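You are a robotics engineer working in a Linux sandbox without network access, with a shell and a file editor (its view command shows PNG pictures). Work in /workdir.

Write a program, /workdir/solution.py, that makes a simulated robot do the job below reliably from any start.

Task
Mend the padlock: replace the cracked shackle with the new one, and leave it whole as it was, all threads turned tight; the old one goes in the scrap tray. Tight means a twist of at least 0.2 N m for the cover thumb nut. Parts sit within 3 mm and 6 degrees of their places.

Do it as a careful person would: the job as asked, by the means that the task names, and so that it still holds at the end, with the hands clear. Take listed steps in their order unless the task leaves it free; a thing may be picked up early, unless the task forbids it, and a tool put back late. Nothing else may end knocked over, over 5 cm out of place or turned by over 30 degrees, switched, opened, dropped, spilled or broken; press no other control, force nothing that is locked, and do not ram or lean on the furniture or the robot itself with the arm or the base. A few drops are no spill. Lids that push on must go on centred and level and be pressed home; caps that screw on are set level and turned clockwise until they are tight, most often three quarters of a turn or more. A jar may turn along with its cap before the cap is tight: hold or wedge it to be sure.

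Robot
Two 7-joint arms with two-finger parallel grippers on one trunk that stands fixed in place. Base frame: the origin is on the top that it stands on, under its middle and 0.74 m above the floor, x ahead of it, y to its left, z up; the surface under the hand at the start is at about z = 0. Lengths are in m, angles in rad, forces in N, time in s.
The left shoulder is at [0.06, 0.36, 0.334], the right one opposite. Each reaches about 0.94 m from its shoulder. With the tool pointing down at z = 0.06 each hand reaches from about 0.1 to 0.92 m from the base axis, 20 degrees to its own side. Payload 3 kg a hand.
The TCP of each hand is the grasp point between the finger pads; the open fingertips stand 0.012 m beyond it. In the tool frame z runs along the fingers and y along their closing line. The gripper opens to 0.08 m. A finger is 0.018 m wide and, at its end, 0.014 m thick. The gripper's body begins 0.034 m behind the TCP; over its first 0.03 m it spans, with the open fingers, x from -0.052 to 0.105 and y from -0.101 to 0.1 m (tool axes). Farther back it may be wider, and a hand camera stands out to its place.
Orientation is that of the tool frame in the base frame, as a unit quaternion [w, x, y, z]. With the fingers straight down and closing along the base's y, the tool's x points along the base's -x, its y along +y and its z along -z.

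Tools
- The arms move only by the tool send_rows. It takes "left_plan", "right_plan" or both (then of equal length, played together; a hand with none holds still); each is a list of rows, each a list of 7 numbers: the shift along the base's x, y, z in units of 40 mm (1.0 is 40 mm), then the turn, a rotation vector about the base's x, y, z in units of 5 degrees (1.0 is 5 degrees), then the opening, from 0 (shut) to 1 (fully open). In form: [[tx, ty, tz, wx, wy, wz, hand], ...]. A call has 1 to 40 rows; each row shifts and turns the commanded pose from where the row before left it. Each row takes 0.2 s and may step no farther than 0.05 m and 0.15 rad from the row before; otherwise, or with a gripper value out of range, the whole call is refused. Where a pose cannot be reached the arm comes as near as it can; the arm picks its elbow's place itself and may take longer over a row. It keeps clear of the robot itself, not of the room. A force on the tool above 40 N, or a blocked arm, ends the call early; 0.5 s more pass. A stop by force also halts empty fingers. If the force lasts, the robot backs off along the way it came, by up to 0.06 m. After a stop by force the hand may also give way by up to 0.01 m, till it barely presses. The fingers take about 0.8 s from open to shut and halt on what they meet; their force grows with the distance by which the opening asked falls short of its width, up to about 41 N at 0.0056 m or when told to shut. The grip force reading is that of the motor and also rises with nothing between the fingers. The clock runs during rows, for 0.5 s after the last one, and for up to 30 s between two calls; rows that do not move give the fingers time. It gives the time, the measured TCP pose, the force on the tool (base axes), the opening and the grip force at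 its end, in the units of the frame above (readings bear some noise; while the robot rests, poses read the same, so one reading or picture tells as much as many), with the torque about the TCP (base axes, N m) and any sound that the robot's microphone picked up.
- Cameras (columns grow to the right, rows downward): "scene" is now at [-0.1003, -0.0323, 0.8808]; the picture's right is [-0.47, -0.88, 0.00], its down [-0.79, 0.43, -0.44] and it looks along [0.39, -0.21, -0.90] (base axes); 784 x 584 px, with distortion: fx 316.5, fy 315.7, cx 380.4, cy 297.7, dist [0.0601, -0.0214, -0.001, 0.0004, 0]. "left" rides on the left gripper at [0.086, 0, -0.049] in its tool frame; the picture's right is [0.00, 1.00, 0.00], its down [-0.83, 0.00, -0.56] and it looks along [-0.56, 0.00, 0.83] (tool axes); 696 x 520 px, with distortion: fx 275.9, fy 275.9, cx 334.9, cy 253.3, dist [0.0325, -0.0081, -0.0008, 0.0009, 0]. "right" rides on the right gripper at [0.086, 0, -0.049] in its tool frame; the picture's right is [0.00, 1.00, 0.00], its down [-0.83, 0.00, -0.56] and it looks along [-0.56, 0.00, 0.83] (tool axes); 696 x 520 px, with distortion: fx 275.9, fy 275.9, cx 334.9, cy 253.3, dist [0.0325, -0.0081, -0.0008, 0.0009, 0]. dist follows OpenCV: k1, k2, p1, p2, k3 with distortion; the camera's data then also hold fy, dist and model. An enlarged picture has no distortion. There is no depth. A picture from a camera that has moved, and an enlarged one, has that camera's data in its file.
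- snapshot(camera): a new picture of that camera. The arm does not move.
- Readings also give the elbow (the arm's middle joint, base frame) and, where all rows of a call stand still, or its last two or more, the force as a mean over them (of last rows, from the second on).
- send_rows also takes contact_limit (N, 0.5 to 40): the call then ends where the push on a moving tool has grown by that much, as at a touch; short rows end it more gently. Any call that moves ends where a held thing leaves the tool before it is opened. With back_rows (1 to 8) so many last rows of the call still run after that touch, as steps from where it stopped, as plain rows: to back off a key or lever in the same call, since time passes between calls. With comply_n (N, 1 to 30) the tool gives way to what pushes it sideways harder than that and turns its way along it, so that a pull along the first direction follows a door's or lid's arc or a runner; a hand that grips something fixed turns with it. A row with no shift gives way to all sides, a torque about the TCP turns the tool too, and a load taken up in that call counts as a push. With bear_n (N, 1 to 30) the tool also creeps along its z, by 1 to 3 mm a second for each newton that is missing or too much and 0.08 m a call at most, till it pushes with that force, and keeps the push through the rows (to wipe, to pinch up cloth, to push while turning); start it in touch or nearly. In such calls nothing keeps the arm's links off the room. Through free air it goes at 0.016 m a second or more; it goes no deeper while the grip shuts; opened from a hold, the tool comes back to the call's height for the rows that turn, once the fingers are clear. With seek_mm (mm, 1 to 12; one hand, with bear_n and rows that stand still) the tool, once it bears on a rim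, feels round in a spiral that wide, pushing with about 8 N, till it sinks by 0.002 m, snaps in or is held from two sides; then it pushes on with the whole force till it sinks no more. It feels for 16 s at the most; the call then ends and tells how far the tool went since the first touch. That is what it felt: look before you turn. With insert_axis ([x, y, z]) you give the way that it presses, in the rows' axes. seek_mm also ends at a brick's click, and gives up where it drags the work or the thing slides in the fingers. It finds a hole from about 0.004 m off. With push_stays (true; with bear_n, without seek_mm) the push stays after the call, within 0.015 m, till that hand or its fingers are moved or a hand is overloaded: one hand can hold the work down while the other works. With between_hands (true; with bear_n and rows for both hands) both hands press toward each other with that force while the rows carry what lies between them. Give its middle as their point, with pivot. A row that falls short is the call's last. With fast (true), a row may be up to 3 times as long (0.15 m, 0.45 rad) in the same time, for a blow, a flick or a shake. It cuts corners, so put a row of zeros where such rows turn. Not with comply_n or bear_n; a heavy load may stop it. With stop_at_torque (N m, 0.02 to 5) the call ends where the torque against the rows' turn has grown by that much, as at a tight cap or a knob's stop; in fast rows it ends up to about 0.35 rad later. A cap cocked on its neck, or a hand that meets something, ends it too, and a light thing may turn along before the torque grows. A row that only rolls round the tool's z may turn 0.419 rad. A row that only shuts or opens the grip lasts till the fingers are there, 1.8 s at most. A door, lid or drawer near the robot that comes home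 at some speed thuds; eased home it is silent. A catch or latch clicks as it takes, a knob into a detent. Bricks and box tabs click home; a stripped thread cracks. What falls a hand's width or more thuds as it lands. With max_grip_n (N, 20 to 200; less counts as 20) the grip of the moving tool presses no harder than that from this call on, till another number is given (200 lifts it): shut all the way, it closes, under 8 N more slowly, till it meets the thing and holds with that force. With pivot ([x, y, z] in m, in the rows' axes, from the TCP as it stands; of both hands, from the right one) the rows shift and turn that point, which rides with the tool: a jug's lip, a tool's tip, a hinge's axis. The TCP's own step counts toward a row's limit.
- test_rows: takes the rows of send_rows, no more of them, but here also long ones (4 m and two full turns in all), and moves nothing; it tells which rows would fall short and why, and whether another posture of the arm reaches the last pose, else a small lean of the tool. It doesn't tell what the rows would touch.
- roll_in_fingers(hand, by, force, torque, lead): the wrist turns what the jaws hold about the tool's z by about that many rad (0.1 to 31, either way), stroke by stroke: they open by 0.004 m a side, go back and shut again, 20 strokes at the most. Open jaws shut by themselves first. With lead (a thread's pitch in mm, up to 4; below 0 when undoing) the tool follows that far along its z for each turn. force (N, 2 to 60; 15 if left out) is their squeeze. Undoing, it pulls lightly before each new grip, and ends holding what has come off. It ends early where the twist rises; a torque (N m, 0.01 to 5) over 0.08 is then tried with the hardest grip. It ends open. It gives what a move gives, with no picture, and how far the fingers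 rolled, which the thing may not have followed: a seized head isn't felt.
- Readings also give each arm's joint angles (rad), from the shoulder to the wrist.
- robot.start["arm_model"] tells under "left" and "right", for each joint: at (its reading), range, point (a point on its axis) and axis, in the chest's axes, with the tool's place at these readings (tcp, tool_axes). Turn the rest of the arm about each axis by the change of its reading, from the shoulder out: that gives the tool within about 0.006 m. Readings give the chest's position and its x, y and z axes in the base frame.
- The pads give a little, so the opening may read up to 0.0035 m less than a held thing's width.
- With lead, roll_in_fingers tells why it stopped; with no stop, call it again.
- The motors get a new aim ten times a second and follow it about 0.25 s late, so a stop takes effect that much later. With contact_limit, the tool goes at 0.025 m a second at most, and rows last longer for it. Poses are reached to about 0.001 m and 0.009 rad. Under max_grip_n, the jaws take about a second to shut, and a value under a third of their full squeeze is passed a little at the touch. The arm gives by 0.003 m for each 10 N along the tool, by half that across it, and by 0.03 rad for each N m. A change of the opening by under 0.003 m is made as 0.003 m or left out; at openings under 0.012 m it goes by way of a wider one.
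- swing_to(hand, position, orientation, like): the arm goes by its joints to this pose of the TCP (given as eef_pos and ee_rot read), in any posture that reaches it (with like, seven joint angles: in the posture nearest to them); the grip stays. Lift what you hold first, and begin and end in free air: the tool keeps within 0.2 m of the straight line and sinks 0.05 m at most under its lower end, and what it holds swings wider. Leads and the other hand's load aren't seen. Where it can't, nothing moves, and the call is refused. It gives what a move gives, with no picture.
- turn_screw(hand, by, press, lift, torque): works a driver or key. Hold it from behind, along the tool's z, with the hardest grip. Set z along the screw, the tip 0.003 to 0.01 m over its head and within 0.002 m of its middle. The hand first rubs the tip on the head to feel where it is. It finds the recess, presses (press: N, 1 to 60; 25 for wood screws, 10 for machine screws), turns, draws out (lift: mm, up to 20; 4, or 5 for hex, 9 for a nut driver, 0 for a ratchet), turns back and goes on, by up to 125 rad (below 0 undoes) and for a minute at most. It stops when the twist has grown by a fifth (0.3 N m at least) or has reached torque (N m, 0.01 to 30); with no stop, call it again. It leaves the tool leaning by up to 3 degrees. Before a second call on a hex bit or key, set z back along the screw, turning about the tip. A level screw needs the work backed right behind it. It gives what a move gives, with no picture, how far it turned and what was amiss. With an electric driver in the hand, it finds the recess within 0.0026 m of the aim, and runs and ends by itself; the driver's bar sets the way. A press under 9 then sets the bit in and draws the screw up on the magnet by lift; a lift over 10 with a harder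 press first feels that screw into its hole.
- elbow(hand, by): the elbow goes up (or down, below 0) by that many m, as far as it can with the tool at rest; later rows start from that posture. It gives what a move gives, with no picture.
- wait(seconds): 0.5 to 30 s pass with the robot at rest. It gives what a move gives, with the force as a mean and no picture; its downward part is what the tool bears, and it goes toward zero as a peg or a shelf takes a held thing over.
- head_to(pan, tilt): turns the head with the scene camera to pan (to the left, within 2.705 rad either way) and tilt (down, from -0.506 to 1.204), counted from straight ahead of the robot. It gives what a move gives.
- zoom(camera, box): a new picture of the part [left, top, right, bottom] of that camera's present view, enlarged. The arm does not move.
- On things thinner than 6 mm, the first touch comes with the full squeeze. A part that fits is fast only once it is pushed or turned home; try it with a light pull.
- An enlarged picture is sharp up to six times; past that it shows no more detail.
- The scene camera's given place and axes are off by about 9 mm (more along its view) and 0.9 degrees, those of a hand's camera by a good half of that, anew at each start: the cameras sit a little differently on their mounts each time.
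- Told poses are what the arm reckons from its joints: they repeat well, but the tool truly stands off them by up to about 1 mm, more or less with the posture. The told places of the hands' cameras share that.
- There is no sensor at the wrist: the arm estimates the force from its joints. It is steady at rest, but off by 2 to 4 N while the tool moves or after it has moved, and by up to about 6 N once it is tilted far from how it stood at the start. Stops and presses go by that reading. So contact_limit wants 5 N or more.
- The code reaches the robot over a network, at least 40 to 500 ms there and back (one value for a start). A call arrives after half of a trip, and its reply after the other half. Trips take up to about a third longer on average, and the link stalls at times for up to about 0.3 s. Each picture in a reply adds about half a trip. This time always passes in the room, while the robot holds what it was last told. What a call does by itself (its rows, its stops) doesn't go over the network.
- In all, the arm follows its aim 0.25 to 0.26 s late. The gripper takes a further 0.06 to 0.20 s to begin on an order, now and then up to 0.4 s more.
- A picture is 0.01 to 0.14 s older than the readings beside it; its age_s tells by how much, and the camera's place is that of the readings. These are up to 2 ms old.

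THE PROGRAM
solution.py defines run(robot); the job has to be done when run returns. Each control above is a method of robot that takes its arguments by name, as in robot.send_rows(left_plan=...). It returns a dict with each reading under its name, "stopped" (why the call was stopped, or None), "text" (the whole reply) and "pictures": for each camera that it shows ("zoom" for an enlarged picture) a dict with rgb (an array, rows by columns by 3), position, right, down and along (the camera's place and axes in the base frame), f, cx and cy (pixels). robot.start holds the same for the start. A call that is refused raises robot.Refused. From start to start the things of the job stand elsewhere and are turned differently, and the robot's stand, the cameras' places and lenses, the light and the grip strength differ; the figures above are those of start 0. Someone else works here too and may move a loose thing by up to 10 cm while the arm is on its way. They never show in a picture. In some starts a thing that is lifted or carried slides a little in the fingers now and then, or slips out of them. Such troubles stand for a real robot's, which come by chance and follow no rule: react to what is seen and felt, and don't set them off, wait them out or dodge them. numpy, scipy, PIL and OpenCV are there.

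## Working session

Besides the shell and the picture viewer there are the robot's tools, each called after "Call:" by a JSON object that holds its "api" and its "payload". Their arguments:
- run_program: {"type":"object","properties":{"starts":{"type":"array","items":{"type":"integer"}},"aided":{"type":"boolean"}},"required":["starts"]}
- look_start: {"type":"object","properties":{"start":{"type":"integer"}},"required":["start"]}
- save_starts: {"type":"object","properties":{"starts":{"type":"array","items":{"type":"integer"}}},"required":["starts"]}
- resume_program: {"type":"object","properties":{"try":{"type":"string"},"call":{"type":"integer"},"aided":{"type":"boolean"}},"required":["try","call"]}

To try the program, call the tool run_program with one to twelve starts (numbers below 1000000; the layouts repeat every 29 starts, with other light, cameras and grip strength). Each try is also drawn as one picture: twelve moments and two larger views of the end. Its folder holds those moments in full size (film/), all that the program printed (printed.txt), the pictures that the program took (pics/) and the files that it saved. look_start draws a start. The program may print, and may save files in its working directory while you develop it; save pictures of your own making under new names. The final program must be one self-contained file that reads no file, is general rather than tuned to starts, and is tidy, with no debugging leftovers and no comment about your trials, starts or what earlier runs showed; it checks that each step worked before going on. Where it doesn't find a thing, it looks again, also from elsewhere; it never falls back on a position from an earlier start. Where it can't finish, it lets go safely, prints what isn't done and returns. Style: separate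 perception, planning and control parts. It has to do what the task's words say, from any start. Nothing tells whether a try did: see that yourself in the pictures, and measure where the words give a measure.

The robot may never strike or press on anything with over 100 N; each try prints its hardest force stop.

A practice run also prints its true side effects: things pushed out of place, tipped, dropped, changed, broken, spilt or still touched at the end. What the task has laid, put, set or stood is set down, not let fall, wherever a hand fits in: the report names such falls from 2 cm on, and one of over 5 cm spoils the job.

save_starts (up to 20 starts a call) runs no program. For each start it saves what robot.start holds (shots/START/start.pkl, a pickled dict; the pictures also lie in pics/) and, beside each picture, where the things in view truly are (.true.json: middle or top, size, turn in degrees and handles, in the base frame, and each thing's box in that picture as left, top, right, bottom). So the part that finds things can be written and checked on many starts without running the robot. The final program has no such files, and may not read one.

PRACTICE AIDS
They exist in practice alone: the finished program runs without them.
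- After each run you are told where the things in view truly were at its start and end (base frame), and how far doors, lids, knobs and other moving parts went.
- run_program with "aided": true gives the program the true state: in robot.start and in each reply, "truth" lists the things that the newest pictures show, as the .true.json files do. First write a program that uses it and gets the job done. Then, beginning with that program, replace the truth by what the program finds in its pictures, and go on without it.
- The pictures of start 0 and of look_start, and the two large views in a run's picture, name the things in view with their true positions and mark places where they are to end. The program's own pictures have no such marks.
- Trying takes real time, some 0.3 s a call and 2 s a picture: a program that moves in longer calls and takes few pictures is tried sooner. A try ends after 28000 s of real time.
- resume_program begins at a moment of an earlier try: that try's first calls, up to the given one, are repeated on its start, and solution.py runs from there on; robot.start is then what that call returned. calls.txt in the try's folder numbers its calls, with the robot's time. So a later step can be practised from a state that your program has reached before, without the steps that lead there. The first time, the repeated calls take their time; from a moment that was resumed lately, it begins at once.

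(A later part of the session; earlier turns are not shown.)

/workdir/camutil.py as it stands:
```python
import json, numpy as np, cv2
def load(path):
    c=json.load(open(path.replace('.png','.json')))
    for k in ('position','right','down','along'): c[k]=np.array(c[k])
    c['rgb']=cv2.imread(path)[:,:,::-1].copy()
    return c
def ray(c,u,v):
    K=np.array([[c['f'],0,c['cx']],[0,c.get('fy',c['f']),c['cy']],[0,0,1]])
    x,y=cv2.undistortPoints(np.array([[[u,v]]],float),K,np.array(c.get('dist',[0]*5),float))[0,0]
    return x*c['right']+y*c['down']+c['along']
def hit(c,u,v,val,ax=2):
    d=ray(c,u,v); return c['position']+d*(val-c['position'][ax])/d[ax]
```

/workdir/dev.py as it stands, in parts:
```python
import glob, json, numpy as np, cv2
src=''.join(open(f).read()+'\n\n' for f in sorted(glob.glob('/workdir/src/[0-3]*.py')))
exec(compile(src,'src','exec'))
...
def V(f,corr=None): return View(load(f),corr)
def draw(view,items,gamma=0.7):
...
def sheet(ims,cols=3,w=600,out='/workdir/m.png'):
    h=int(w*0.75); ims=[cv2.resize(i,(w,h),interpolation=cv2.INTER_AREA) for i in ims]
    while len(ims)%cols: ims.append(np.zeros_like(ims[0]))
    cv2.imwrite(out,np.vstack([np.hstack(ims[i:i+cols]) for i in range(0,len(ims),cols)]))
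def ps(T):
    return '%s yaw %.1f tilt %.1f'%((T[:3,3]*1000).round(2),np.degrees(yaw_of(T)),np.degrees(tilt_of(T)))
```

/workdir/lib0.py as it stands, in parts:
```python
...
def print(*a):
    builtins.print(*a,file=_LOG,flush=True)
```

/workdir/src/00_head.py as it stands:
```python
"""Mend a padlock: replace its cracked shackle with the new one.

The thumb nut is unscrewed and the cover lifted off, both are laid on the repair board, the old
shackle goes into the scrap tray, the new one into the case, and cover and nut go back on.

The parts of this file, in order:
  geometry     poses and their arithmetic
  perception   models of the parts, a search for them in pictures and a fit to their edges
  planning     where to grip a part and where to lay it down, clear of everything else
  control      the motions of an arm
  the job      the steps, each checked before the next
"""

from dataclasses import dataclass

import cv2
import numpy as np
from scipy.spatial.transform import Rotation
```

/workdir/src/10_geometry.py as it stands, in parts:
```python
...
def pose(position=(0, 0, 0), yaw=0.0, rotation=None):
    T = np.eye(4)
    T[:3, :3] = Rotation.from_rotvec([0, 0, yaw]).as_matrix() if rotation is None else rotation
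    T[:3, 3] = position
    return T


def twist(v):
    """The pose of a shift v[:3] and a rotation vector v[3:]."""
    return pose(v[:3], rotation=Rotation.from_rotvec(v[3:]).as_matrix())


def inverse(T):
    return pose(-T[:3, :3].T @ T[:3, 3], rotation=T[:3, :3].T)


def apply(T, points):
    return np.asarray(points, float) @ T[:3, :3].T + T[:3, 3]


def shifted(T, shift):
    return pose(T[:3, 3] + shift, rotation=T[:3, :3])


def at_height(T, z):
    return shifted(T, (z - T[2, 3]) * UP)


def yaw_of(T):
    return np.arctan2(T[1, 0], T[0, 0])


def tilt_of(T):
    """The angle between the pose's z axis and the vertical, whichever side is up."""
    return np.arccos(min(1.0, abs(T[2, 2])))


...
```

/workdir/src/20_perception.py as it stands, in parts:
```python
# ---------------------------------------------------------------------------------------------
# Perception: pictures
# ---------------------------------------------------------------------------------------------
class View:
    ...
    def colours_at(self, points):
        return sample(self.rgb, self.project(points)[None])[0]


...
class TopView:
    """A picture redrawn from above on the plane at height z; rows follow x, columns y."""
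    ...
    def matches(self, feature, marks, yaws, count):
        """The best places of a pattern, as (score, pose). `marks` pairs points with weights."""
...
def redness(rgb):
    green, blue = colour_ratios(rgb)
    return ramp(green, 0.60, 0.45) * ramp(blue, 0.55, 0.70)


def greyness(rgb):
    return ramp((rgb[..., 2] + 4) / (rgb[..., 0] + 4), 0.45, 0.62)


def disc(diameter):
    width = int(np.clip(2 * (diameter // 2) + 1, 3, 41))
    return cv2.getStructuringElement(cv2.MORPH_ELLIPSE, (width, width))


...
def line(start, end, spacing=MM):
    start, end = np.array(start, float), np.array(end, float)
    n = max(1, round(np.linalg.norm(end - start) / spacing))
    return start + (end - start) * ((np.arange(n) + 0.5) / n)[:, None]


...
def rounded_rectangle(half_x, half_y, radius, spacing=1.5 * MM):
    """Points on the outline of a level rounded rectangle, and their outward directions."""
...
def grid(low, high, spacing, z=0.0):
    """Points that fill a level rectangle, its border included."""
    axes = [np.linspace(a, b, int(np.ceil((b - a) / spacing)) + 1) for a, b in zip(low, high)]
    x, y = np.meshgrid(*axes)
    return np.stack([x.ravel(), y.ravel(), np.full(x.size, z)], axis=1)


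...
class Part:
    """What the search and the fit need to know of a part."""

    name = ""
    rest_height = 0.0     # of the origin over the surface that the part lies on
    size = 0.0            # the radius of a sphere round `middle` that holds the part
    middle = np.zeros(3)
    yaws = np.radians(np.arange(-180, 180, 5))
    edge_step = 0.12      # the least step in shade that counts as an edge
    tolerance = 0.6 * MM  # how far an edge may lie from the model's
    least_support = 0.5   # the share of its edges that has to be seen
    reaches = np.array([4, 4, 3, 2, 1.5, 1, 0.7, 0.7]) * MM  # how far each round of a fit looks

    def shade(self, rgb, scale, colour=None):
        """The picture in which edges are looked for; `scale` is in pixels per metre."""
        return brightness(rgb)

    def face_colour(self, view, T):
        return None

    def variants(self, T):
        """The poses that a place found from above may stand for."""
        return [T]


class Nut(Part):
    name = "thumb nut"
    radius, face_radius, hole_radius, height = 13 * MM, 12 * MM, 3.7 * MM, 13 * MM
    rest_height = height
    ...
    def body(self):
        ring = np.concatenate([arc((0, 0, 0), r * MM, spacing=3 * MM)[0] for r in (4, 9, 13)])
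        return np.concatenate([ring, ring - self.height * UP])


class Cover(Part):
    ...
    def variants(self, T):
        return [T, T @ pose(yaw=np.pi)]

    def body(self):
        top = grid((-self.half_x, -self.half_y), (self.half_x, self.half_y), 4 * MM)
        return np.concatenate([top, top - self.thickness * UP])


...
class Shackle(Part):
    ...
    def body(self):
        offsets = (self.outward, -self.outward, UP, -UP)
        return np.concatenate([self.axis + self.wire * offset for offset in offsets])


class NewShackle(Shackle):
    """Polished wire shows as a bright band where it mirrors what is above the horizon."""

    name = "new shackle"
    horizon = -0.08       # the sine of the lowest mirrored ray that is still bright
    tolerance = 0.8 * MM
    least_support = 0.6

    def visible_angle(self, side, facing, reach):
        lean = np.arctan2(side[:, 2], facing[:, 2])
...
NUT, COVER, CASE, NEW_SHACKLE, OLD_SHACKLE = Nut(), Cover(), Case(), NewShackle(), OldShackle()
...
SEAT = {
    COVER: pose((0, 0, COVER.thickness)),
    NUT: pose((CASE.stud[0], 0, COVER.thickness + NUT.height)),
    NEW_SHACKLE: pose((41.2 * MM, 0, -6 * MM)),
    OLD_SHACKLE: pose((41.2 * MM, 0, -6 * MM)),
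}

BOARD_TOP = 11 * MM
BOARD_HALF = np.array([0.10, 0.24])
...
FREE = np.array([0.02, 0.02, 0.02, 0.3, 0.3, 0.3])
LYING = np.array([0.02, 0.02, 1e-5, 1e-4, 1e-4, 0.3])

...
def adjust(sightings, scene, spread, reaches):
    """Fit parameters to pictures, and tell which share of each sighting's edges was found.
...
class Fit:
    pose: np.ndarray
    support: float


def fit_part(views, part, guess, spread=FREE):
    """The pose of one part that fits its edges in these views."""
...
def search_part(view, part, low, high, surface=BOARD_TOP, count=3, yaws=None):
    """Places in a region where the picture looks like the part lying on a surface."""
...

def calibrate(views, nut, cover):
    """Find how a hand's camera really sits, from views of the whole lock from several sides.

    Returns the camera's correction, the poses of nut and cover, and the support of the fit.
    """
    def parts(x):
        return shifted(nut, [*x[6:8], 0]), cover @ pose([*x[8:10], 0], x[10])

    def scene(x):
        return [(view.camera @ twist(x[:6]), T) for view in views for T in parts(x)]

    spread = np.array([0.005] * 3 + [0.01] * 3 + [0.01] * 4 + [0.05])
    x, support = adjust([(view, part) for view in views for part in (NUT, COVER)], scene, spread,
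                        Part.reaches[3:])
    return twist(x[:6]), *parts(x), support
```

View /workdir/m.png

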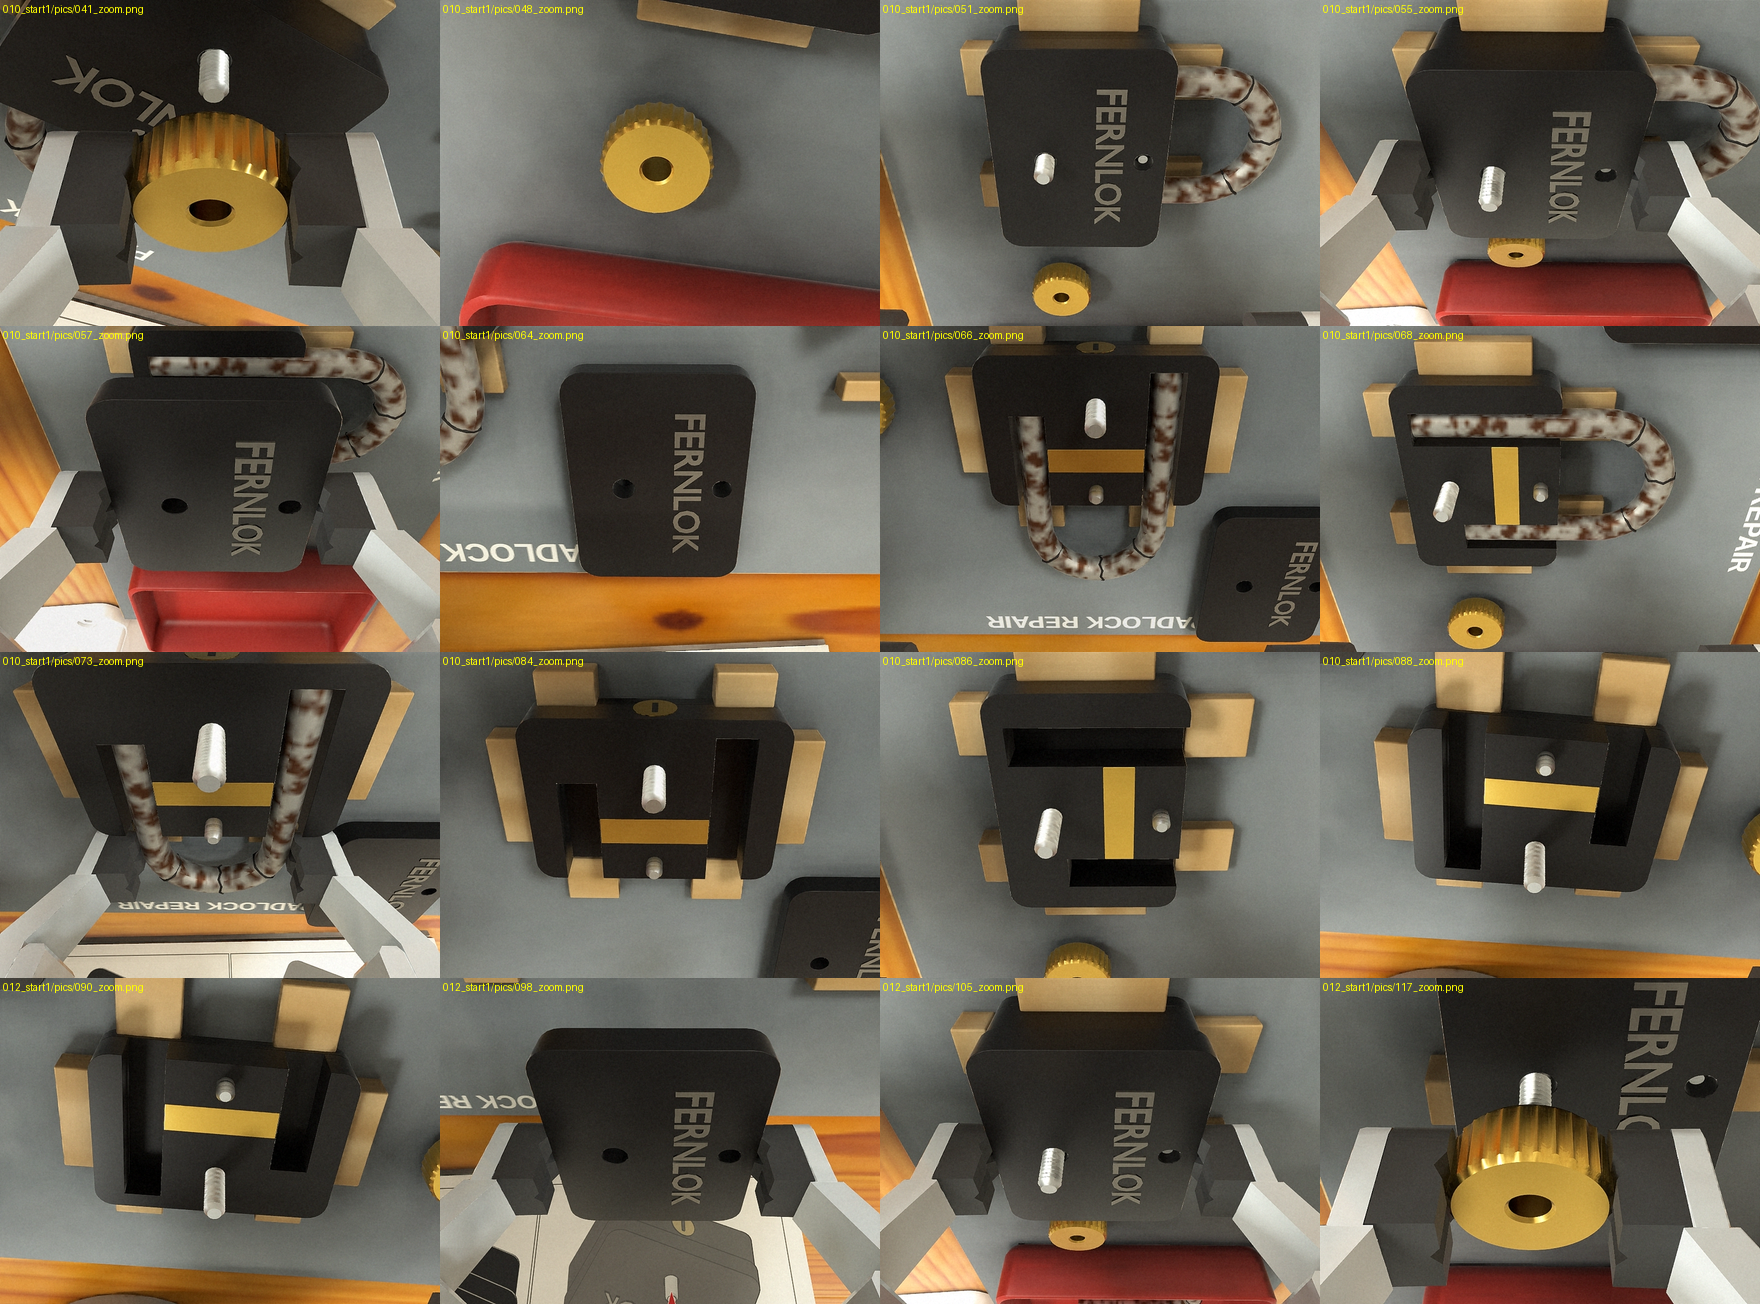

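```bash
cd /workdir && python3 - <<'E'
p='src/20_perception.py'; s=open(p).read()
old=s[s.index("BOARD_TOP = 11 * MM"):s.index("# ---------------------------------------------------------------------------------------------\n# Perception: fitting")]
new='''# The repair board, in a frame on the table under its middle, turned as the lock on it is.
BOARD_TOP = 11 * MM
BOARD_HALF = np.array([0.10, 0.24])
CASE_ON_BOARD = pose((-22 * MM, 0, BOARD_TOP + CASE.rest_height))
TRAY = pose((-2 * MM, -172 * MM, 15 * MM))    # the middle of its floor
TRAY_HALF = np.array([0.070, 0.055])
RAILS = pose((0, 160 * MM, 19 * MM))          # the middle between their tops
BOARD_BOXES = MM * np.array([                 # x from, x to, y from, y to, top
    (-100, 100, -240, 240, 11),
    (-25, -19, 128, 192, 19), (19, 25, 128, 192, 19),                      # rails
    (-40, -4, 38, 48, 20), (-40, -4, -48, -38, 20),                        # blocks beside the lock,
    (-60, -50, 16, 32, 20), (-60, -50, -32, -16, 20),                      # behind it
    (6, 24, 13, 31, 16), (6, 24, -31, -13, 16),                            # and under its shackle
    (-72, 68, -227, -117, 35), (-68, 64, -223, -121, 15)])                 # the tray and its floor


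'''
s=s.replace(old,new)
i=s.index("def calibrate(views")
s=s[:i].rstrip()+"\n"
open(p,'w').write(s)
E
cat > src/30_finding.py <<'E'
# ---------------------------------------------------------------------------------------------
# Perception: finding the board, what stands near it, and the parts
# ---------------------------------------------------------------------------------------------

FLAT_ENOUGH = np.radians(4)
LEAFLET_SLOPE = 2.6       # the leaflet rises no more steeply than this from its foot
LEAFLET_HEIGHT = 0.28


def find_board(view, low, high, step, yaws):
    """The pose of the grey board with its red tray, or None."""
    top = TopView(view, low, high, BOARD_TOP, step)
    tray = apply(TRAY, grid(-0.8 * TRAY_HALF, 0.8 * TRAY_HALF, step))
    rims = [rounded_rectangle(*(BOARD_HALF + side * 1.5 * step), step, step)[0] for side in (-1, 1)]
    face = grid((-BOARD_HALF[0], -0.4 * BOARD_HALF[1]), BOARD_HALF, 2 * step)
    marks = [(rims[0], 1), (rims[1], -1), (face, 0.5), (tray, -1)]
    score, board = top.matches(greyness(top.rgb) - redness(top.rgb), marks, yaws, 1)[0]
    return at_height(board, 0) if score > 1.2 else None


def leaflet_heights(view, board, low, high, step):
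    """The heights of what stands on the wooden table beyond the board and leans away from it."""
    top = TopView(view, low, high, 0, step)
    rows, columns = np.indices(top.seen.shape)
    places = apply(inverse(board), np.stack([low[0] + rows * step, low[1] + columns * step,
                                             np.zeros(rows.shape)], axis=-1))
    beyond = places[..., 0] > BOARD_HALF[0] + 6 * MM
    foreign = (greyness(top.rgb) > 0.5) & beyond & top.seen
    foreign = cv2.morphologyEx(foreign.astype(np.uint8), cv2.MORPH_CLOSE, disc(8 * MM / step))
    foreign = cv2.morphologyEx(foreign, cv2.MORPH_OPEN, disc(40 * MM / step))
    behind_foot = np.cumsum(np.maximum.accumulate(foreign, axis=0), axis=0) * step
    return np.minimum(behind_foot * LEAFLET_SLOPE, LEAFLET_HEIGHT).astype(np.float32)


def calibrate(views, nut):
    """Find how a hand's camera really sits, from views of the whole lock from several sides.

    `nut` is the nut's rough pose. Returns the camera's correction and the pose of the case, or
    None where the pictures do not bear them out.
    """
    around = np.array([0.035, 0.035, 0])
    seen = []
    for view in views:
        for _, guess in search_part(view, NUT, nut[:3, 3] - around, nut[:3, 3] + around,
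                                    nut[2, 3] - NUT.height, 1):
            fit = fit_part([view], NUT, guess, UPRIGHT)
            if fit.support >= NUT.least_support:
                seen.append((view, apply(inverse(view.camera), fit.pose[:3, 3])))
    if len(seen) < 3:
        return None

    def disagreement(x):
        errors = [apply(view.camera @ twist(x[:6]), point) - nut[:3, 3] - [*x[6:], 0]
                  for view, point in seen]
        return np.concatenate([np.ravel(errors) / (0.7 * MM), x[:3] / 0.005, x[3:6] / 0.01])

    rough = least_squares(disagreement, np.zeros(8), x_scale=MM).x
    nut = shifted(nut, [*rough[6:], 0])
    cover = nut @ inverse(SEAT[NUT]) @ SEAT[COVER]

    def correction(x):
        return twist(rough[:6]) @ twist(x[:6])

    def parts(x):
        return shifted(nut, [*x[6:8], 0]), cover @ pose([*x[8:10], 0], x[10])

    def scene(x):
        return [(view.camera @ correction(x), T) for view in views for T in parts(x)]

    spread = np.array([0.005] * 3 + [0.01] * 3 + [0.01] * 4 + [0.05])
    x, support = adjust([(view, part) for view in views for part in (NUT, COVER)], scene, spread,
                        Part.reaches[2:])
    if np.mean(support) < 0.7:
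        return None
    return correction(x), parts(x)[1] @ inverse(SEAT[COVER])


def laid_flat(T, part, surface, eye):
    """The pose moved along the line of sight till the part lies flat on a surface."""
    middle = apply(T, part.middle)
    height = surface + part.rest_height + part.middle[2]
    middle = eye + (middle - eye) * (height - eye[2]) / (middle[2] - eye[2])
    return pose(middle, yaw_of(T)) @ pose(-part.middle)


def recognise(views, part, guesses, relief):
    """The best fit of a part near any of these poses, or None.

    A part that lies flat on one of the relief's surfaces is fitted as lying there.
    """
    fits = [fit_part(views, part, guess) for guess in guesses]
    best = max(fits, key=lambda fit: fit.support, default=None)
    if best is None or best.support < 0.5 * part.least_support:
        return None
    if best.support < 0.85:
        pivot = pose(part.middle)
        leaning = [best.pose @ pivot @ twist([0, 0, 0, *lean]) @ inverse(pivot) for lean in part.leans]
        best = max([best] + [fit_part(views, part, guess) for guess in leaning],
                   key=lambda fit: fit.support)
    if tilt_of(best.pose) < 2 * FLAT_ENOUGH:
        bottom = apply(best.pose, part.middle)[2] - part.middle[2] - part.rest_height
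        surfaces = np.unique(relief.under(apply(best.pose, part.body())).round(3))
        eye = np.mean([view.camera[:3, 3] for view in views], axis=0)
        flat = [fit_part(views, part, laid_flat(best.pose, part, surface, eye), LYING)
                for surface in surfaces if abs(surface - bottom) < part.depth_doubt]
        flat = max(flat, key=lambda fit: fit.support, default=None)
        if flat is not None and flat.support > best.support - 0.08:
            best = Fit(flat.pose, flat.support, flat=True)
    if best.support < part.least_support or not part.looks_right(views[-1], best.pose):
        return None
    return best


def find_part(view, part, centre, radius, relief):
    """Search the region round a point for a part, on each of the levels there."""
    low, high = centre[:2] - radius, centre[:2] + radius
    levels = [BOARD_TOP + 4 * MM]
    if relief.under(grid(low, high, 10 * MM)).max() > BOARD_TOP + 15 * MM:
        levels.append(BOARD_TOP + 22 * MM)
    for level in levels:
        for score, guess in search_part(view, part, low, high, level):
            if score > 0.25 and relief.under(apply(guess, part.middle)) < 0.06:
                fit = recognise([view], part, part.variants(guess), relief)
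                if fit is not None:
                    return fit
    return None
E
python3 - <<'E'
p='/workdir/src/20_perception.py'; s=open(p).read()
s=s.replace('''LYING = np.array(''','''UPRIGHT = np.array([0.02, 0.02, 0.01, 1e-3, 1e-3, 1e-4])
LYING = np.array(''')
s=s.replace('''    support: float

''','''    support: float
    flat: bool = False

''')
s=s.replace('''    reaches = np.array([4, 4, 3, 2, 1.5, 1, 0.7, 0.7]) * MM  # how far each round of a fit looks
''','''    depth_doubt = 6 * MM  # how far off the height from a single picture may be
    reaches = np.array([4, 4, 3, 2, 1.5, 1, 0.7, 0.7]) * MM  # how far each round of a fit looks
    leans = [(0.2, 0, 0), (-0.2, 0, 0), (0, 0.2, 0), (0, -0.2, 0)]  # further starts for a poor fit
''')
s=s.replace('''        """The poses that a place found from above may stand for."""
        return [T]
''','''        """The poses that a place found from above may stand for."""
        return [T]

    def looks_right(self, view, T):
        """False where the outline fits but the surface is another part's."""
        return True
''')
s=s.replace('''        offsets = (self.outward, -self.outward, UP, -UP)
        return np.concatenate([self.axis + self.wire * offset for offset in offsets])
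''','''        offsets = (self.outward, -self.outward, UP, -UP)
        return np.concatenate([self.axis + self.wire * offset for offset in offsets])

    def spottiness(self, view, T):
        """How much the colour changes along the legs."""
        changes = []
        for end in self.ends:
            for side in (-2.5 * MM, 0, 2.5 * MM):
                strip = line(end + [4 * MM, side, 4 * MM], [-10 * MM, end[1] + side, 4 * MM])
                blue = np.log(view.colours_at(apply(T, strip))[:, 2] + 15)
                changes.append(np.abs(blue[3:] - blue[:-3]))
        return float(np.median(np.concatenate(changes)))
''')
open(p,'w').write(s)
p='/workdir/src/00_head.py'; s=open(p).read()
s=s.replace("from scipy.spatial","from scipy.optimize import least_squares\nfrom scipy.spatial")
open(p,'w').write(s)
E
cat > /tmp/t2.py <<'E'
import sys; sys.path.insert(0,'/workdir')
from dev import *
import time
ims=[]
files=[f'/workdir/runs/011_start{s}/pics/002_zoom.png' for s in (2,16,17,19,21,26)]+['/workdir/runs/007_start1/pics/009_scene.png']+[f'/workdir/shots/{s}/pics/000_scene.png' for s in range(29)]
for f in files:
    v=V(f); t0=time.time()
    b=find_board(v,(-0.1,-0.6),(0.7,0.6),5*MM,np.radians(np.arange(-180,180,3)))
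    if b is None: print(f,'none'); continue
    b2=find_board(v,b[:2,3]-0.3,b[:2,3]+0.3,2*MM,yaw_of(b)+np.radians(np.arange(-4,4.1,0.5)))
    print(f[-34:],ps(b),'|',ps(b2) if b2 is not None else None,round(time.time()-t0,1))
    if len(ims)<12:
        H=leaflet_heights(v,b2,(0,-0.45),(0.6,0.45),2*MM); top=TopView(v,(0,-0.45),(0.6,0.45),0,2*MM)
        im=top.rgb[:,:,::-1].astype(np.uint8).copy()
        for lv in (0.001,0.06,0.12,0.2):
            cs,_=cv2.findContours((H>lv).astype(np.uint8),cv2.RETR_LIST,cv2.CHAIN_APPROX_NONE); cv2.drawContours(im,cs,-1,(0,255,0),1)
        ims.append(im[::-1,::-1])
sheet(ims,4,450)
E
python3 /tmp/t2.py
```

```text
/runs/011_start2/pics/002_zoom.png [175. -45.   0.] yaw 0.0 tilt 0.0 | [171. -37.   0.] yaw 0.5 tilt 0.0 0.4
runs/011_start16/pics/002_zoom.png [200. -40.   0.] yaw 0.0 tilt 0.0 | [196. -34.   0.] yaw 0.0 tilt 0.0 0.4
runs/011_start17/pics/002_zoom.png [170. -30.   0.] yaw 0.0 tilt 0.0 | [168. -22.   0.] yaw 0.0 tilt 0.0 0.4
runs/011_start19/pics/002_zoom.png [175. -40.   0.] yaw 0.0 tilt 0.0 | [169. -32.   0.] yaw -1.0 tilt 0.0 0.5
runs/011_start21/pics/002_zoom.png [170. -55.   0.] yaw 0.0 tilt 0.0 | [170. -51.   0.] yaw 0.5 tilt 0.0 0.4
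runs/011_start26/pics/002_zoom.png [185. -50.   0.] yaw 0.0 tilt 0.0 | [181. -56.   0.] yaw -1.0 tilt 0.0 0.4
runs/007_start1/pics/009_scene.png [175. -25.   0.] yaw 0.0 tilt 0.0 | [173. -21.   0.] yaw 1.0 tilt 0.0 0.4
workdir/shots/0/pics/000_scene.png [180. -25.   0.] yaw 0.0 tilt 0.0 | [182. -21.   0.] yaw 0.5 tilt 0.0 0.4
workdir/shots/1/pics/000_scene.png [175. -30.   0.] yaw 0.0 tilt 0.0 | [173. -24.   0.] yaw 0.5 tilt 0.0 0.4
workdir/shots/2/pics/000_scene.png [175. -40.   0.] yaw 0.0 tilt 0.0 | [171. -36.   0.] yaw 0.5 tilt 0.0 0.4
workdir/shots/3/pics/000_scene.png [185. -30.   0.] yaw 0.0 tilt 0.0 | [185. -26.   0.] yaw 1.0 tilt 0.0 0.4
workdir/shots/4/pics/000_scene.png [185. -40.   0.] yaw 0.0 tilt 0.0 | [183. -32.   0.] yaw 0.0 tilt 0.0 0.4
workdir/shots/5/pics/000_scene.png [175. -25.   0.] yaw 0.0 tilt 0.0 | [177. -19.   0.] yaw -1.0 tilt 0.0 0.4
workdir/shots/6/pics/000_scene.png [185. -25.   0.] yaw 0.0 tilt 0.0 | [181. -21.   0.] yaw 0.0 tilt 0.0 0.4
workdir/shots/7/pics/000_scene.png [175. -45.   0.] yaw 0.0 tilt 0.0 | [169. -41.   0.] yaw 0.0 tilt 0.0 0.4
workdir/shots/8/pics/000_scene.png [180. -35.   0.] yaw 0.0 tilt 0.0 | [178. -37.   0.] yaw 0.0 tilt 0.0 0.4
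workdir/shots/9/pics/000_scene.png [180. -25.   0.] yaw 0.0 tilt 0.0 | [178. -17.   0.] yaw 0.0 tilt 0.0 0.4
orkdir/shots/10/pics/000_scene.png [170. -50.   0.] yaw 0.0 tilt 0.0 | [168. -48.   0.] yaw 0.5 tilt 0.0 0.4
orkdir/shots/11/pics/000_scene.png [180. -25.   0.] yaw 0.0 tilt 0.0 | [178. -23.   0.] yaw 0.0 tilt 0.0 0.4
orkdir/shots/12/pics/000_scene.png [180. -20.   0.] yaw 0.0 tilt 0.0 | [182. -20.   0.] yaw 0.0 tilt 0.0 0.4
orkdir/shots/13/pics/000_scene.png [170. -45.   0.] yaw 0.0 tilt 0.0 | [170. -39.   0.] yaw 0.0 tilt 0.0 0.4
orkdir/shots/14/pics/000_scene.png [185. -45.   0.] yaw 0.0 tilt 0.0 | [187. -39.   0.] yaw 0.0 tilt 0.0 0.4
orkdir/shots/15/pics/000_scene.png [170. -25.   0.] yaw 0.0 tilt 0.0 | [174. -21.   0.] yaw 0.0 tilt 0.0 0.4
orkdir/shots/16/pics/000_scene.png [200. -40.   0.] yaw 0.0 tilt 0.0 | [196. -34.   0.] yaw 0.0 tilt 0.0 0.4
orkdir/shots/17/pics/000_scene.png [170. -15.   0.] yaw 0.0 tilt 0.0 | [172. -11.   0.] yaw 0.0 tilt 0.0 0.4
orkdir/shots/18/pics/000_scene.png [185. -30.   0.] yaw 0.0 tilt 0.0 | [185. -22.   0.] yaw 0.5 tilt 0.0 0.4
orkdir/shots/19/pics/000_scene.png [175. -35.   0.] yaw 0.0 tilt 0.0 | [171. -29.   0.] yaw -1.0 tilt 0.0 0.4
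orkdir/shots/20/pics/000_scene.png [170. -45.   0.] yaw 0.0 tilt 0.0 | [168. -41.   0.] yaw 0.5 tilt 0.0 0.4
orkdir/shots/21/pics/000_scene.png [165. -55.   0.] yaw 0.0 tilt 0.0 | [167. -51.   0.] yaw 0.0 tilt 0.0 0.4
orkdir/shots/22/pics/000_scene.png [190. -20.   0.] yaw 0.0 tilt 0.0 | [192. -18.   0.] yaw 0.5 tilt 0.0 0.4
orkdir/shots/23/pics/000_scene.png [170. -25.   0.] yaw 0.0 tilt 0.0 | [172. -19.   0.] yaw -0.5 tilt 0.0 0.4
orkdir/shots/24/pics/000_scene.png [170. -55.   0.] yaw 0.0 tilt 0.0 | [164. -51.   0.] yaw 0.0 tilt 0.0 0.4
orkdir/shots/25/pics/000_scene.png [200. -35.   0.] yaw 0.0 tilt 0.0 | [196. -27.   0.] yaw 0.0 tilt 0.0 0.4
orkdir/shots/26/pics/000_scene.png [185. -55.   0.] yaw 0.0 tilt 0.0 | [181. -57.   0.] yaw -1.0 tilt 0.0 0.4
orkdir/shots/27/pics/000_scene.png [160. -35.   0.] yaw 0.0 tilt 0.0 | [154. -27.   0.] yaw 0.0 tilt 0.0 0.4
orkdir/shots/28/pics/000_scene.png [190. -40.   0.] yaw 0.0 tilt 0.0 | [188. -36.   0.] yaw -1.0 tilt 0.0 0.4
```

View /workdir/m.png

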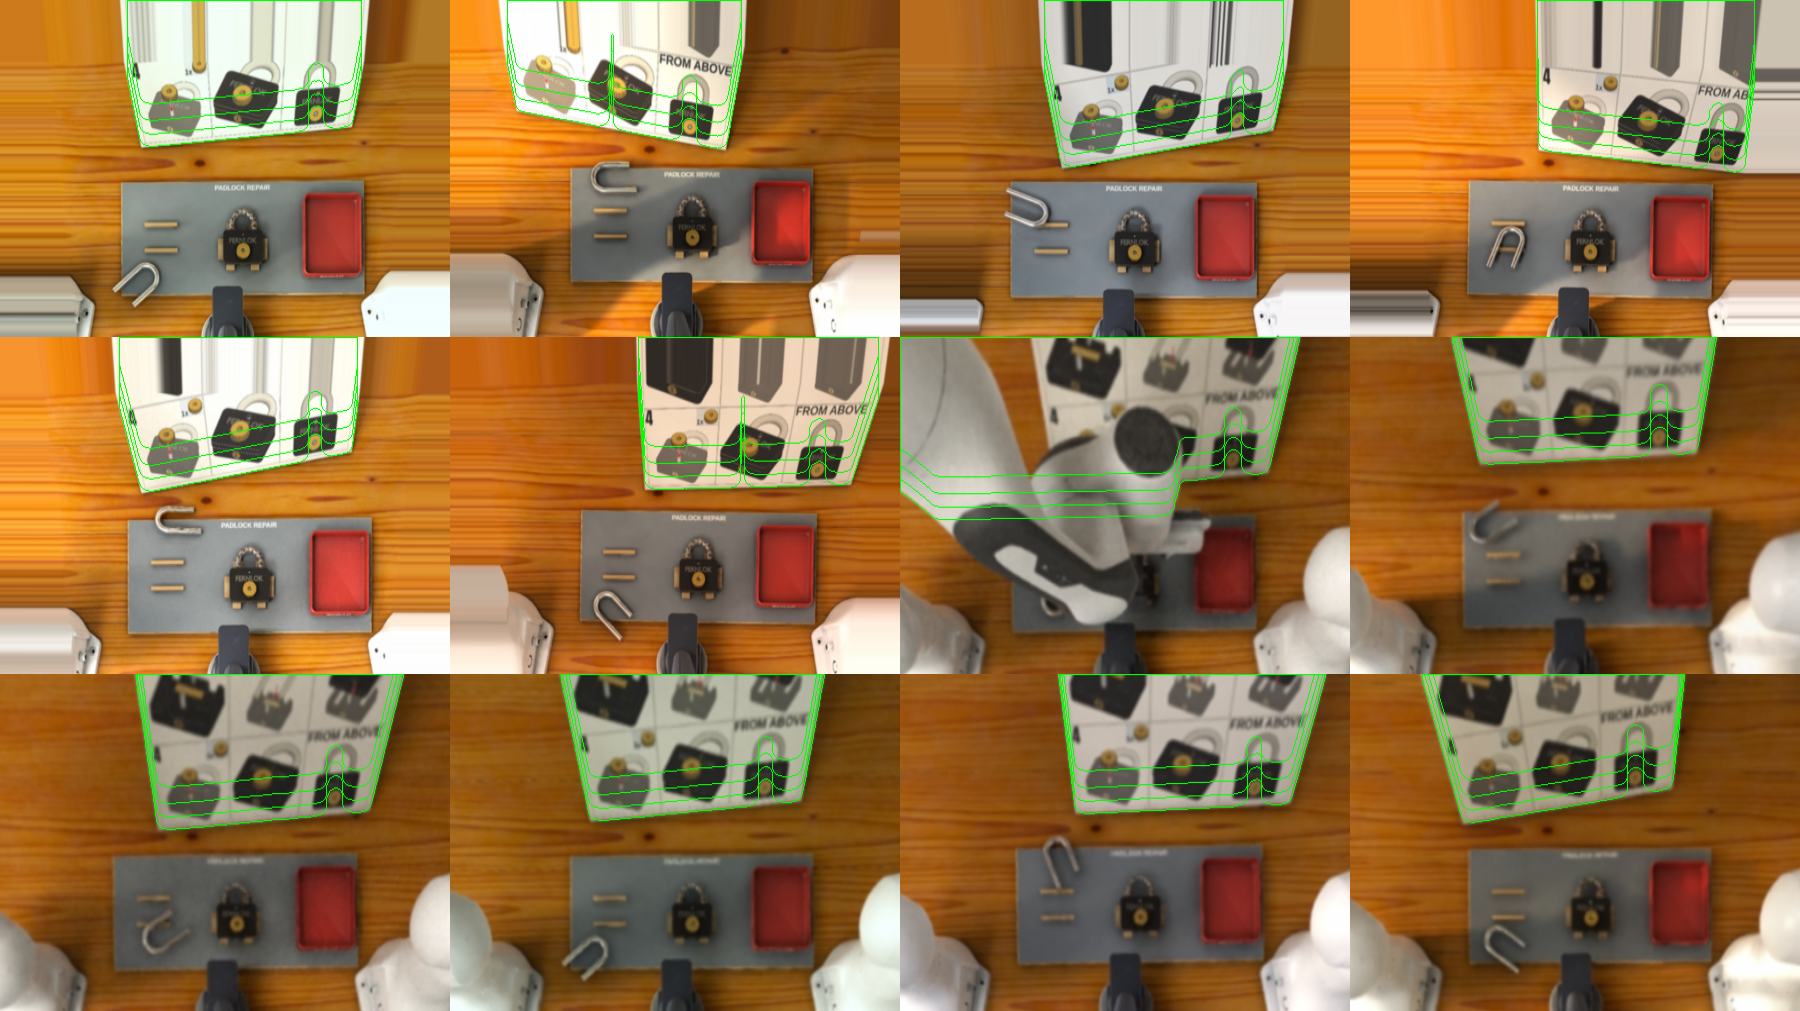

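```bash
cd /workdir && python3 - <<'E'
p='/workdir/src/30_finding.py'; s=open(p).read()
s=s.replace('''    foreign = (greyness(top.rgb) > 0.5) & beyond & top.seen
    foreign = cv2.morphologyEx(foreign.astype(np.uint8), cv2.MORPH_CLOSE, disc(8 * MM / step))
    foreign = cv2.morphologyEx(foreign, cv2.MORPH_OPEN, disc(40 * MM / step))
''','''    foreign = binary_fill_holes((greyness(top.rgb) > 0.5) & beyond & top.seen)
    foreign = cv2.morphologyEx(foreign.astype(np.uint8), cv2.MORPH_CLOSE, disc(8 * MM / step))
    foreign = cv2.morphologyEx(foreign, cv2.MORPH_OPEN, disc(30 * MM / step))
''')
open(p,'w').write(s)
p='/workdir/src/00_head.py'; s=open(p).read()
s=s.replace("from scipy.optimize","from scipy.ndimage import binary_fill_holes\nfrom scipy.optimize")
open(p,'w').write(s)
E
cat > src/40_planning.py <<'E'
# ---------------------------------------------------------------------------------------------
# Planning: what stands where
# ---------------------------------------------------------------------------------------------


class Relief:
    """Heights over the table, on a grid in the base frame."""

    low, high, step = np.array([-0.1, -0.5]), np.array([0.7, 0.5]), 2 * MM
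    shape = tuple(np.rint((high - low) / step).astype(int))

    def __init__(self, heights=None):
        self.heights = np.zeros(self.shape, np.float32) if heights is None else heights

    @classmethod
    def of_board(cls, board):
        cells = np.moveaxis(np.indices(cls.shape), 0, -1) * cls.step + cls.low
        x, y = np.moveaxis((cells - board[:2, 3]) @ board[:2, :2], -1, 0)
        relief = cls()
        for x0, x1, y0, y1, top in BOARD_BOXES:
            relief.heights[(x >= x0) & (x <= x1) & (y >= y0) & (y <= y1)] = top
        return relief

    @classmethod
    def of_points(cls, points):
        relief = cls()
        np.maximum.at(relief.heights, cls.cells(points), points[:, 2])
        return cls(cv2.morphologyEx(relief.heights, cv2.MORPH_CLOSE, np.ones((5, 5), np.uint8)))

    @classmethod
    def cells(cls, points):
        cells = np.rint((np.asarray(points)[..., :2] - cls.low) / cls.step).astype(int)
        return tuple(np.moveaxis(np.clip(cells, 0, np.array(cls.shape) - 1), -1, 0))

    def under(self, points):
        return self.heights[self.cells(points)]

    def clearance(self, points):
        """How far the points could sink before the first of them touches."""
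        return np.min(points[..., 2] - self.under(points), axis=-1)

    def widened(self, margin):
        return Relief(cv2.dilate(self.heights, disc(2 * margin / self.step))) if margin else self

    def __or__(self, other):
        return Relief(np.maximum(self.heights, other.heights))


class Bench:
    """What is known of the work place. `parts` holds the poses of the parts that are at rest."""

    def __init__(self):
        self.board = None
        self.fixtures = Relief()
        self.leaflet = Relief()
        self.parts = {}

    def set_board(self, board):
        self.board = board
        self.fixtures = Relief.of_board(board)

    def surfaces(self, without=None):
        """The true relief: what a part may lie on."""
        return self.relief(0, without) | self.leaflet

    def obstacles(self, margin, without=None):
        """The relief with a margin round everything."""
        return self.relief(margin, without) | self.leaflet.widened(8 * MM)

    def relief(self, margin, without):
        relief = self.fixtures
        for part, T in self.parts.items():
            if part is not without:
                relief = relief | Relief.of_points(apply(T, part.body()))
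        return relief.widened(margin)

    def seat(self, part):
        return self.parts[CASE] @ SEAT[part]

    def in_tray(self, part):
        body = apply(inverse(self.board @ TRAY) @ self.parts[part], part.body())
        return np.all(np.abs(body[:, :2]) < TRAY_HALF + 3 * MM) and body[:, 2].min() < 8 * MM
E
sed -i "s#src/\[0-3\]#src/[0-4]#" dev.py
cat > /tmp/t3.py <<'E'
import sys; sys.path.insert(0,'/workdir')
from dev import *
import time,pickle
cal=pickle.load(open('/tmp/cal.pkl','rb'))
def truth(s):
    t=json.load(open(f'/workdir/shots/{s}/pics/000_scene.true.json')); L=t if isinstance(t,list) else t['things']
    x=[x for x in L if x['name']=='new shackle'][0]; return x['centre'],x['yaw'],x['tilt']
B=Bench(); B.set_board(pose((0.18,-0.03,0))); B.parts[CASE]=B.board@CASE_ON_BOARD
for p in (COVER,NUT,OLD_SHACKLE): B.parts[p]=B.seat(p)
R=B.surfaces()
ims=[]
for s in (2,16,17,19,21,26):
    fs=sorted(glob.glob(f'/workdir/runs/011_start{s}/pics/*_zoom.png'))
    c,yaw,tilt=truth(s); print(s,'truth',c,yaw,tilt)
    v=V(fs[0]); b=find_board(v,(-0.1,-0.33),(0.5,0.3),2*MM,np.radians(np.arange(-4,4.1,0.5)))
    v.camera=B.board@inverse(b)@v.camera
    t0=time.time()
    print('   scene',[(round(sc,2),ps(T@pose(NEW_SHACKLE.middle))) for sc,T in search_part(v,NEW_SHACKLE,(0.05,-0.27),(0.32,0.27),0.015)],round(time.time()-t0,1))
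    for f in fs[-2:]:
        v=V(f,cal[s]); t0=time.time()
        fit=find_part(v,NEW_SHACKLE,np.array(c),0.04,R)
        if fit is None: print('   none'); continue
        print('   ',ps(fit.pose@pose(NEW_SHACKLE.middle)),round(fit.support,2),fit.flat,'spot %.3f'%NEW_SHACKLE.spottiness(v,fit.pose),round(time.time()-t0,1))
        ims.append(draw(v,[(NEW_SHACKLE,fit.pose)]))
    fit=recognise([V(f,cal[s]) for f in fs[-2:]],NEW_SHACKLE,[fit.pose],R); print('    both',ps(fit.pose@pose(NEW_SHACKLE.middle)),round(fit.support,2),fit.flat)
del B.parts[COVER],B.parts[NUT]; R=B.surfaces(OLD_SHACKLE)
for n in ('066','068','073'):
    v=V(f'/workdir/runs/010_start1/pics/{n}_zoom.png',cal['1L'])
    for part in (OLD_SHACKLE,NEW_SHACKLE):
        fit=find_part(v,part,np.array([0.2,-0.03,0]),0.04,R)
        print(n,part.name,None if fit is None else (ps(fit.pose),round(fit.support,2),fit.flat,'spot %.3f'%part.spottiness(v,fit.pose)))
for n in ('075','078','081'):
    v=V(f'/workdir/runs/010_start1/pics/{n}_left.png',cal['1L'])
    fit=find_part(v,OLD_SHACKLE,np.array([0.19,-0.2,0]),0.04,R)
    print(n,None if fit is None else (ps(fit.pose),round(fit.support,2),fit.flat,'spot %.3f'%part.spottiness(v,fit.pose)))
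    ims.append(draw(v,[] if fit is None else [(OLD_SHACKLE,fit.pose)]))
sheet(ims,4,450)
E
python3 /tmp/t3.py
```

```text
2 truth [0.099, 0.173, 0.016] -141.0 0
   scene [(0.96, '[ 96.07 174.02  20.  ] yaw -50.0 tilt 0.0'), (0.69, '[ 93.93 183.98  20.  ] yaw 130.0 tilt 0.0'), (0.6, '[100.02 173.98  20.  ] yaw 135.0 tilt 0.0')] 0.7
    [ 99.48 173.34  16.  ] yaw -51.4 tilt 0.0 0.98 True spot 0.016 0.4
    [ 99.38 173.25  16.  ] yaw -51.7 tilt 0.0 0.95 True spot 0.009 0.4
    both [ 99.43 173.29  16.  ] yaw -51.6 tilt 0.0 0.96 True
16 truth [0.26, 0.125, 0.016] 1.0 0
   scene [(0.88, '[257. 126.  20.] yaw 90.0 tilt 0.0'), (0.66, '[257. 117.  20.] yaw -90.0 tilt 0.0'), (0.63, '[345.05 -20.74  20.  ] yaw 80.0 tilt 0.0')] 0.7
    [258.14 122.48  19.05] yaw 90.0 tilt 0.6 0.98 False spot 0.018 0.4
    [260.07 123.17  17.17] yaw 90.2 tilt 1.5 0.95 False spot 0.015 0.3
    both [259.84 124.34  16.  ] yaw 90.3 tilt 0.0 0.87 True
17 truth [0.226, 0.178, 0.022] 161.0 15
   scene [(0.89, '[230.81 186.97  20.  ] yaw -110.0 tilt 0.0'), (0.64, '[234.6  197.58  20.  ] yaw 75.0 tilt 0.0'), (0.6, '[231.19 186.03  20.  ] yaw 70.0 tilt 0.0')] 0.7
    [225.72 176.57  23.45] yaw -108.7 tilt 15.0 0.89 False spot 0.010 0.3
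    [226.53 177.2   21.39] yaw -109.6 tilt 15.4 0.95 False spot 0.010 0.3
    both [226.66 177.25  21.57] yaw -108.8 tilt 16.0 0.91 False
19 truth [0.156, 0.129, 0.025] -108.0 14
   scene [(0.82, '[157.59 134.18  20.  ] yaw -25.0 tilt 0.0'), (0.61, '[149.41 138.82  20.  ] yaw 155.0 tilt 0.0'), (0.57, '[ 328.52 -268.94   20.  ] yaw 85.0 tilt 0.0')] 0.7
    [154.27 127.79  25.7 ] yaw -18.9 tilt 13.8 0.98 False spot 0.026 0.3
    [154.85 127.28  26.22] yaw -18.9 tilt 14.5 0.93 False spot 0.021 0.3
    both [154.44 127.71  25.62] yaw -18.9 tilt 14.0 0.95 False
21 truth [0.277, 0.111, 0.014] 1.0 17
   scene [(0.78, '[275. 114.  20.] yaw 90.0 tilt 0.0'), (0.5, '[275. 104.  20.] yaw -90.0 tilt 0.0'), (0.49, '[276. 117.  20.] yaw -90.0 tilt 0.0')] 0.6
    [275.05 111.14  14.85] yaw 90.0 tilt 16.0 0.88 False spot 0.023 0.3
    [276.21 111.44  14.97] yaw 90.1 tilt 17.6 0.99 False spot 0.020 0.3
    both [276.12 111.73  13.69] yaw 90.1 tilt 16.4 0.95 False
26 truth [0.093, 0.142, 0.016] -43.0 0
   scene [(0.93, '[ 98.98 146.98  20.  ] yaw 45.0 tilt 0.0'), (0.7, '[ 92.02 141.02  20.  ] yaw -135.0 tilt 0.0'), (0.57, '[101.02 149.02  20.  ] yaw -135.0 tilt 0.0')] 0.6
    [ 93.24 141.96  16.  ] yaw 46.6 tilt 0.0 0.97 True spot 0.020 0.3
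    [ 92.89 141.64  16.  ] yaw 46.4 tilt 0.0 0.98 True spot 0.014 0.3
    both [ 93.1  141.82  16.  ] yaw 46.5 tilt 0.0 0.98 True
066 cracked shackle ('[199.62 -30.23  21.  ] yaw 0.4 tilt 0.0', 0.63, True, 'spot 0.293')
066 new shackle None
068 cracked shackle ('[200.33 -30.35  22.87] yaw -1.3 tilt 8.3', 0.83, False, 'spot 0.119')
068 new shackle None
073 cracked shackle ('[195.73 -30.84  24.31] yaw 0.3 tilt 4.4', 0.84, False, 'spot 0.147')
073 new shackle None
075 None
078 ('[ 190.77 -202.66   21.9 ] yaw -1.0 tilt 3.0', 0.65, False, 'spot 0.247')
081 ('[ 188.47 -206.49   27.76] yaw -1.0 tilt 20.3', 0.66, False, 'spot 0.140')
```

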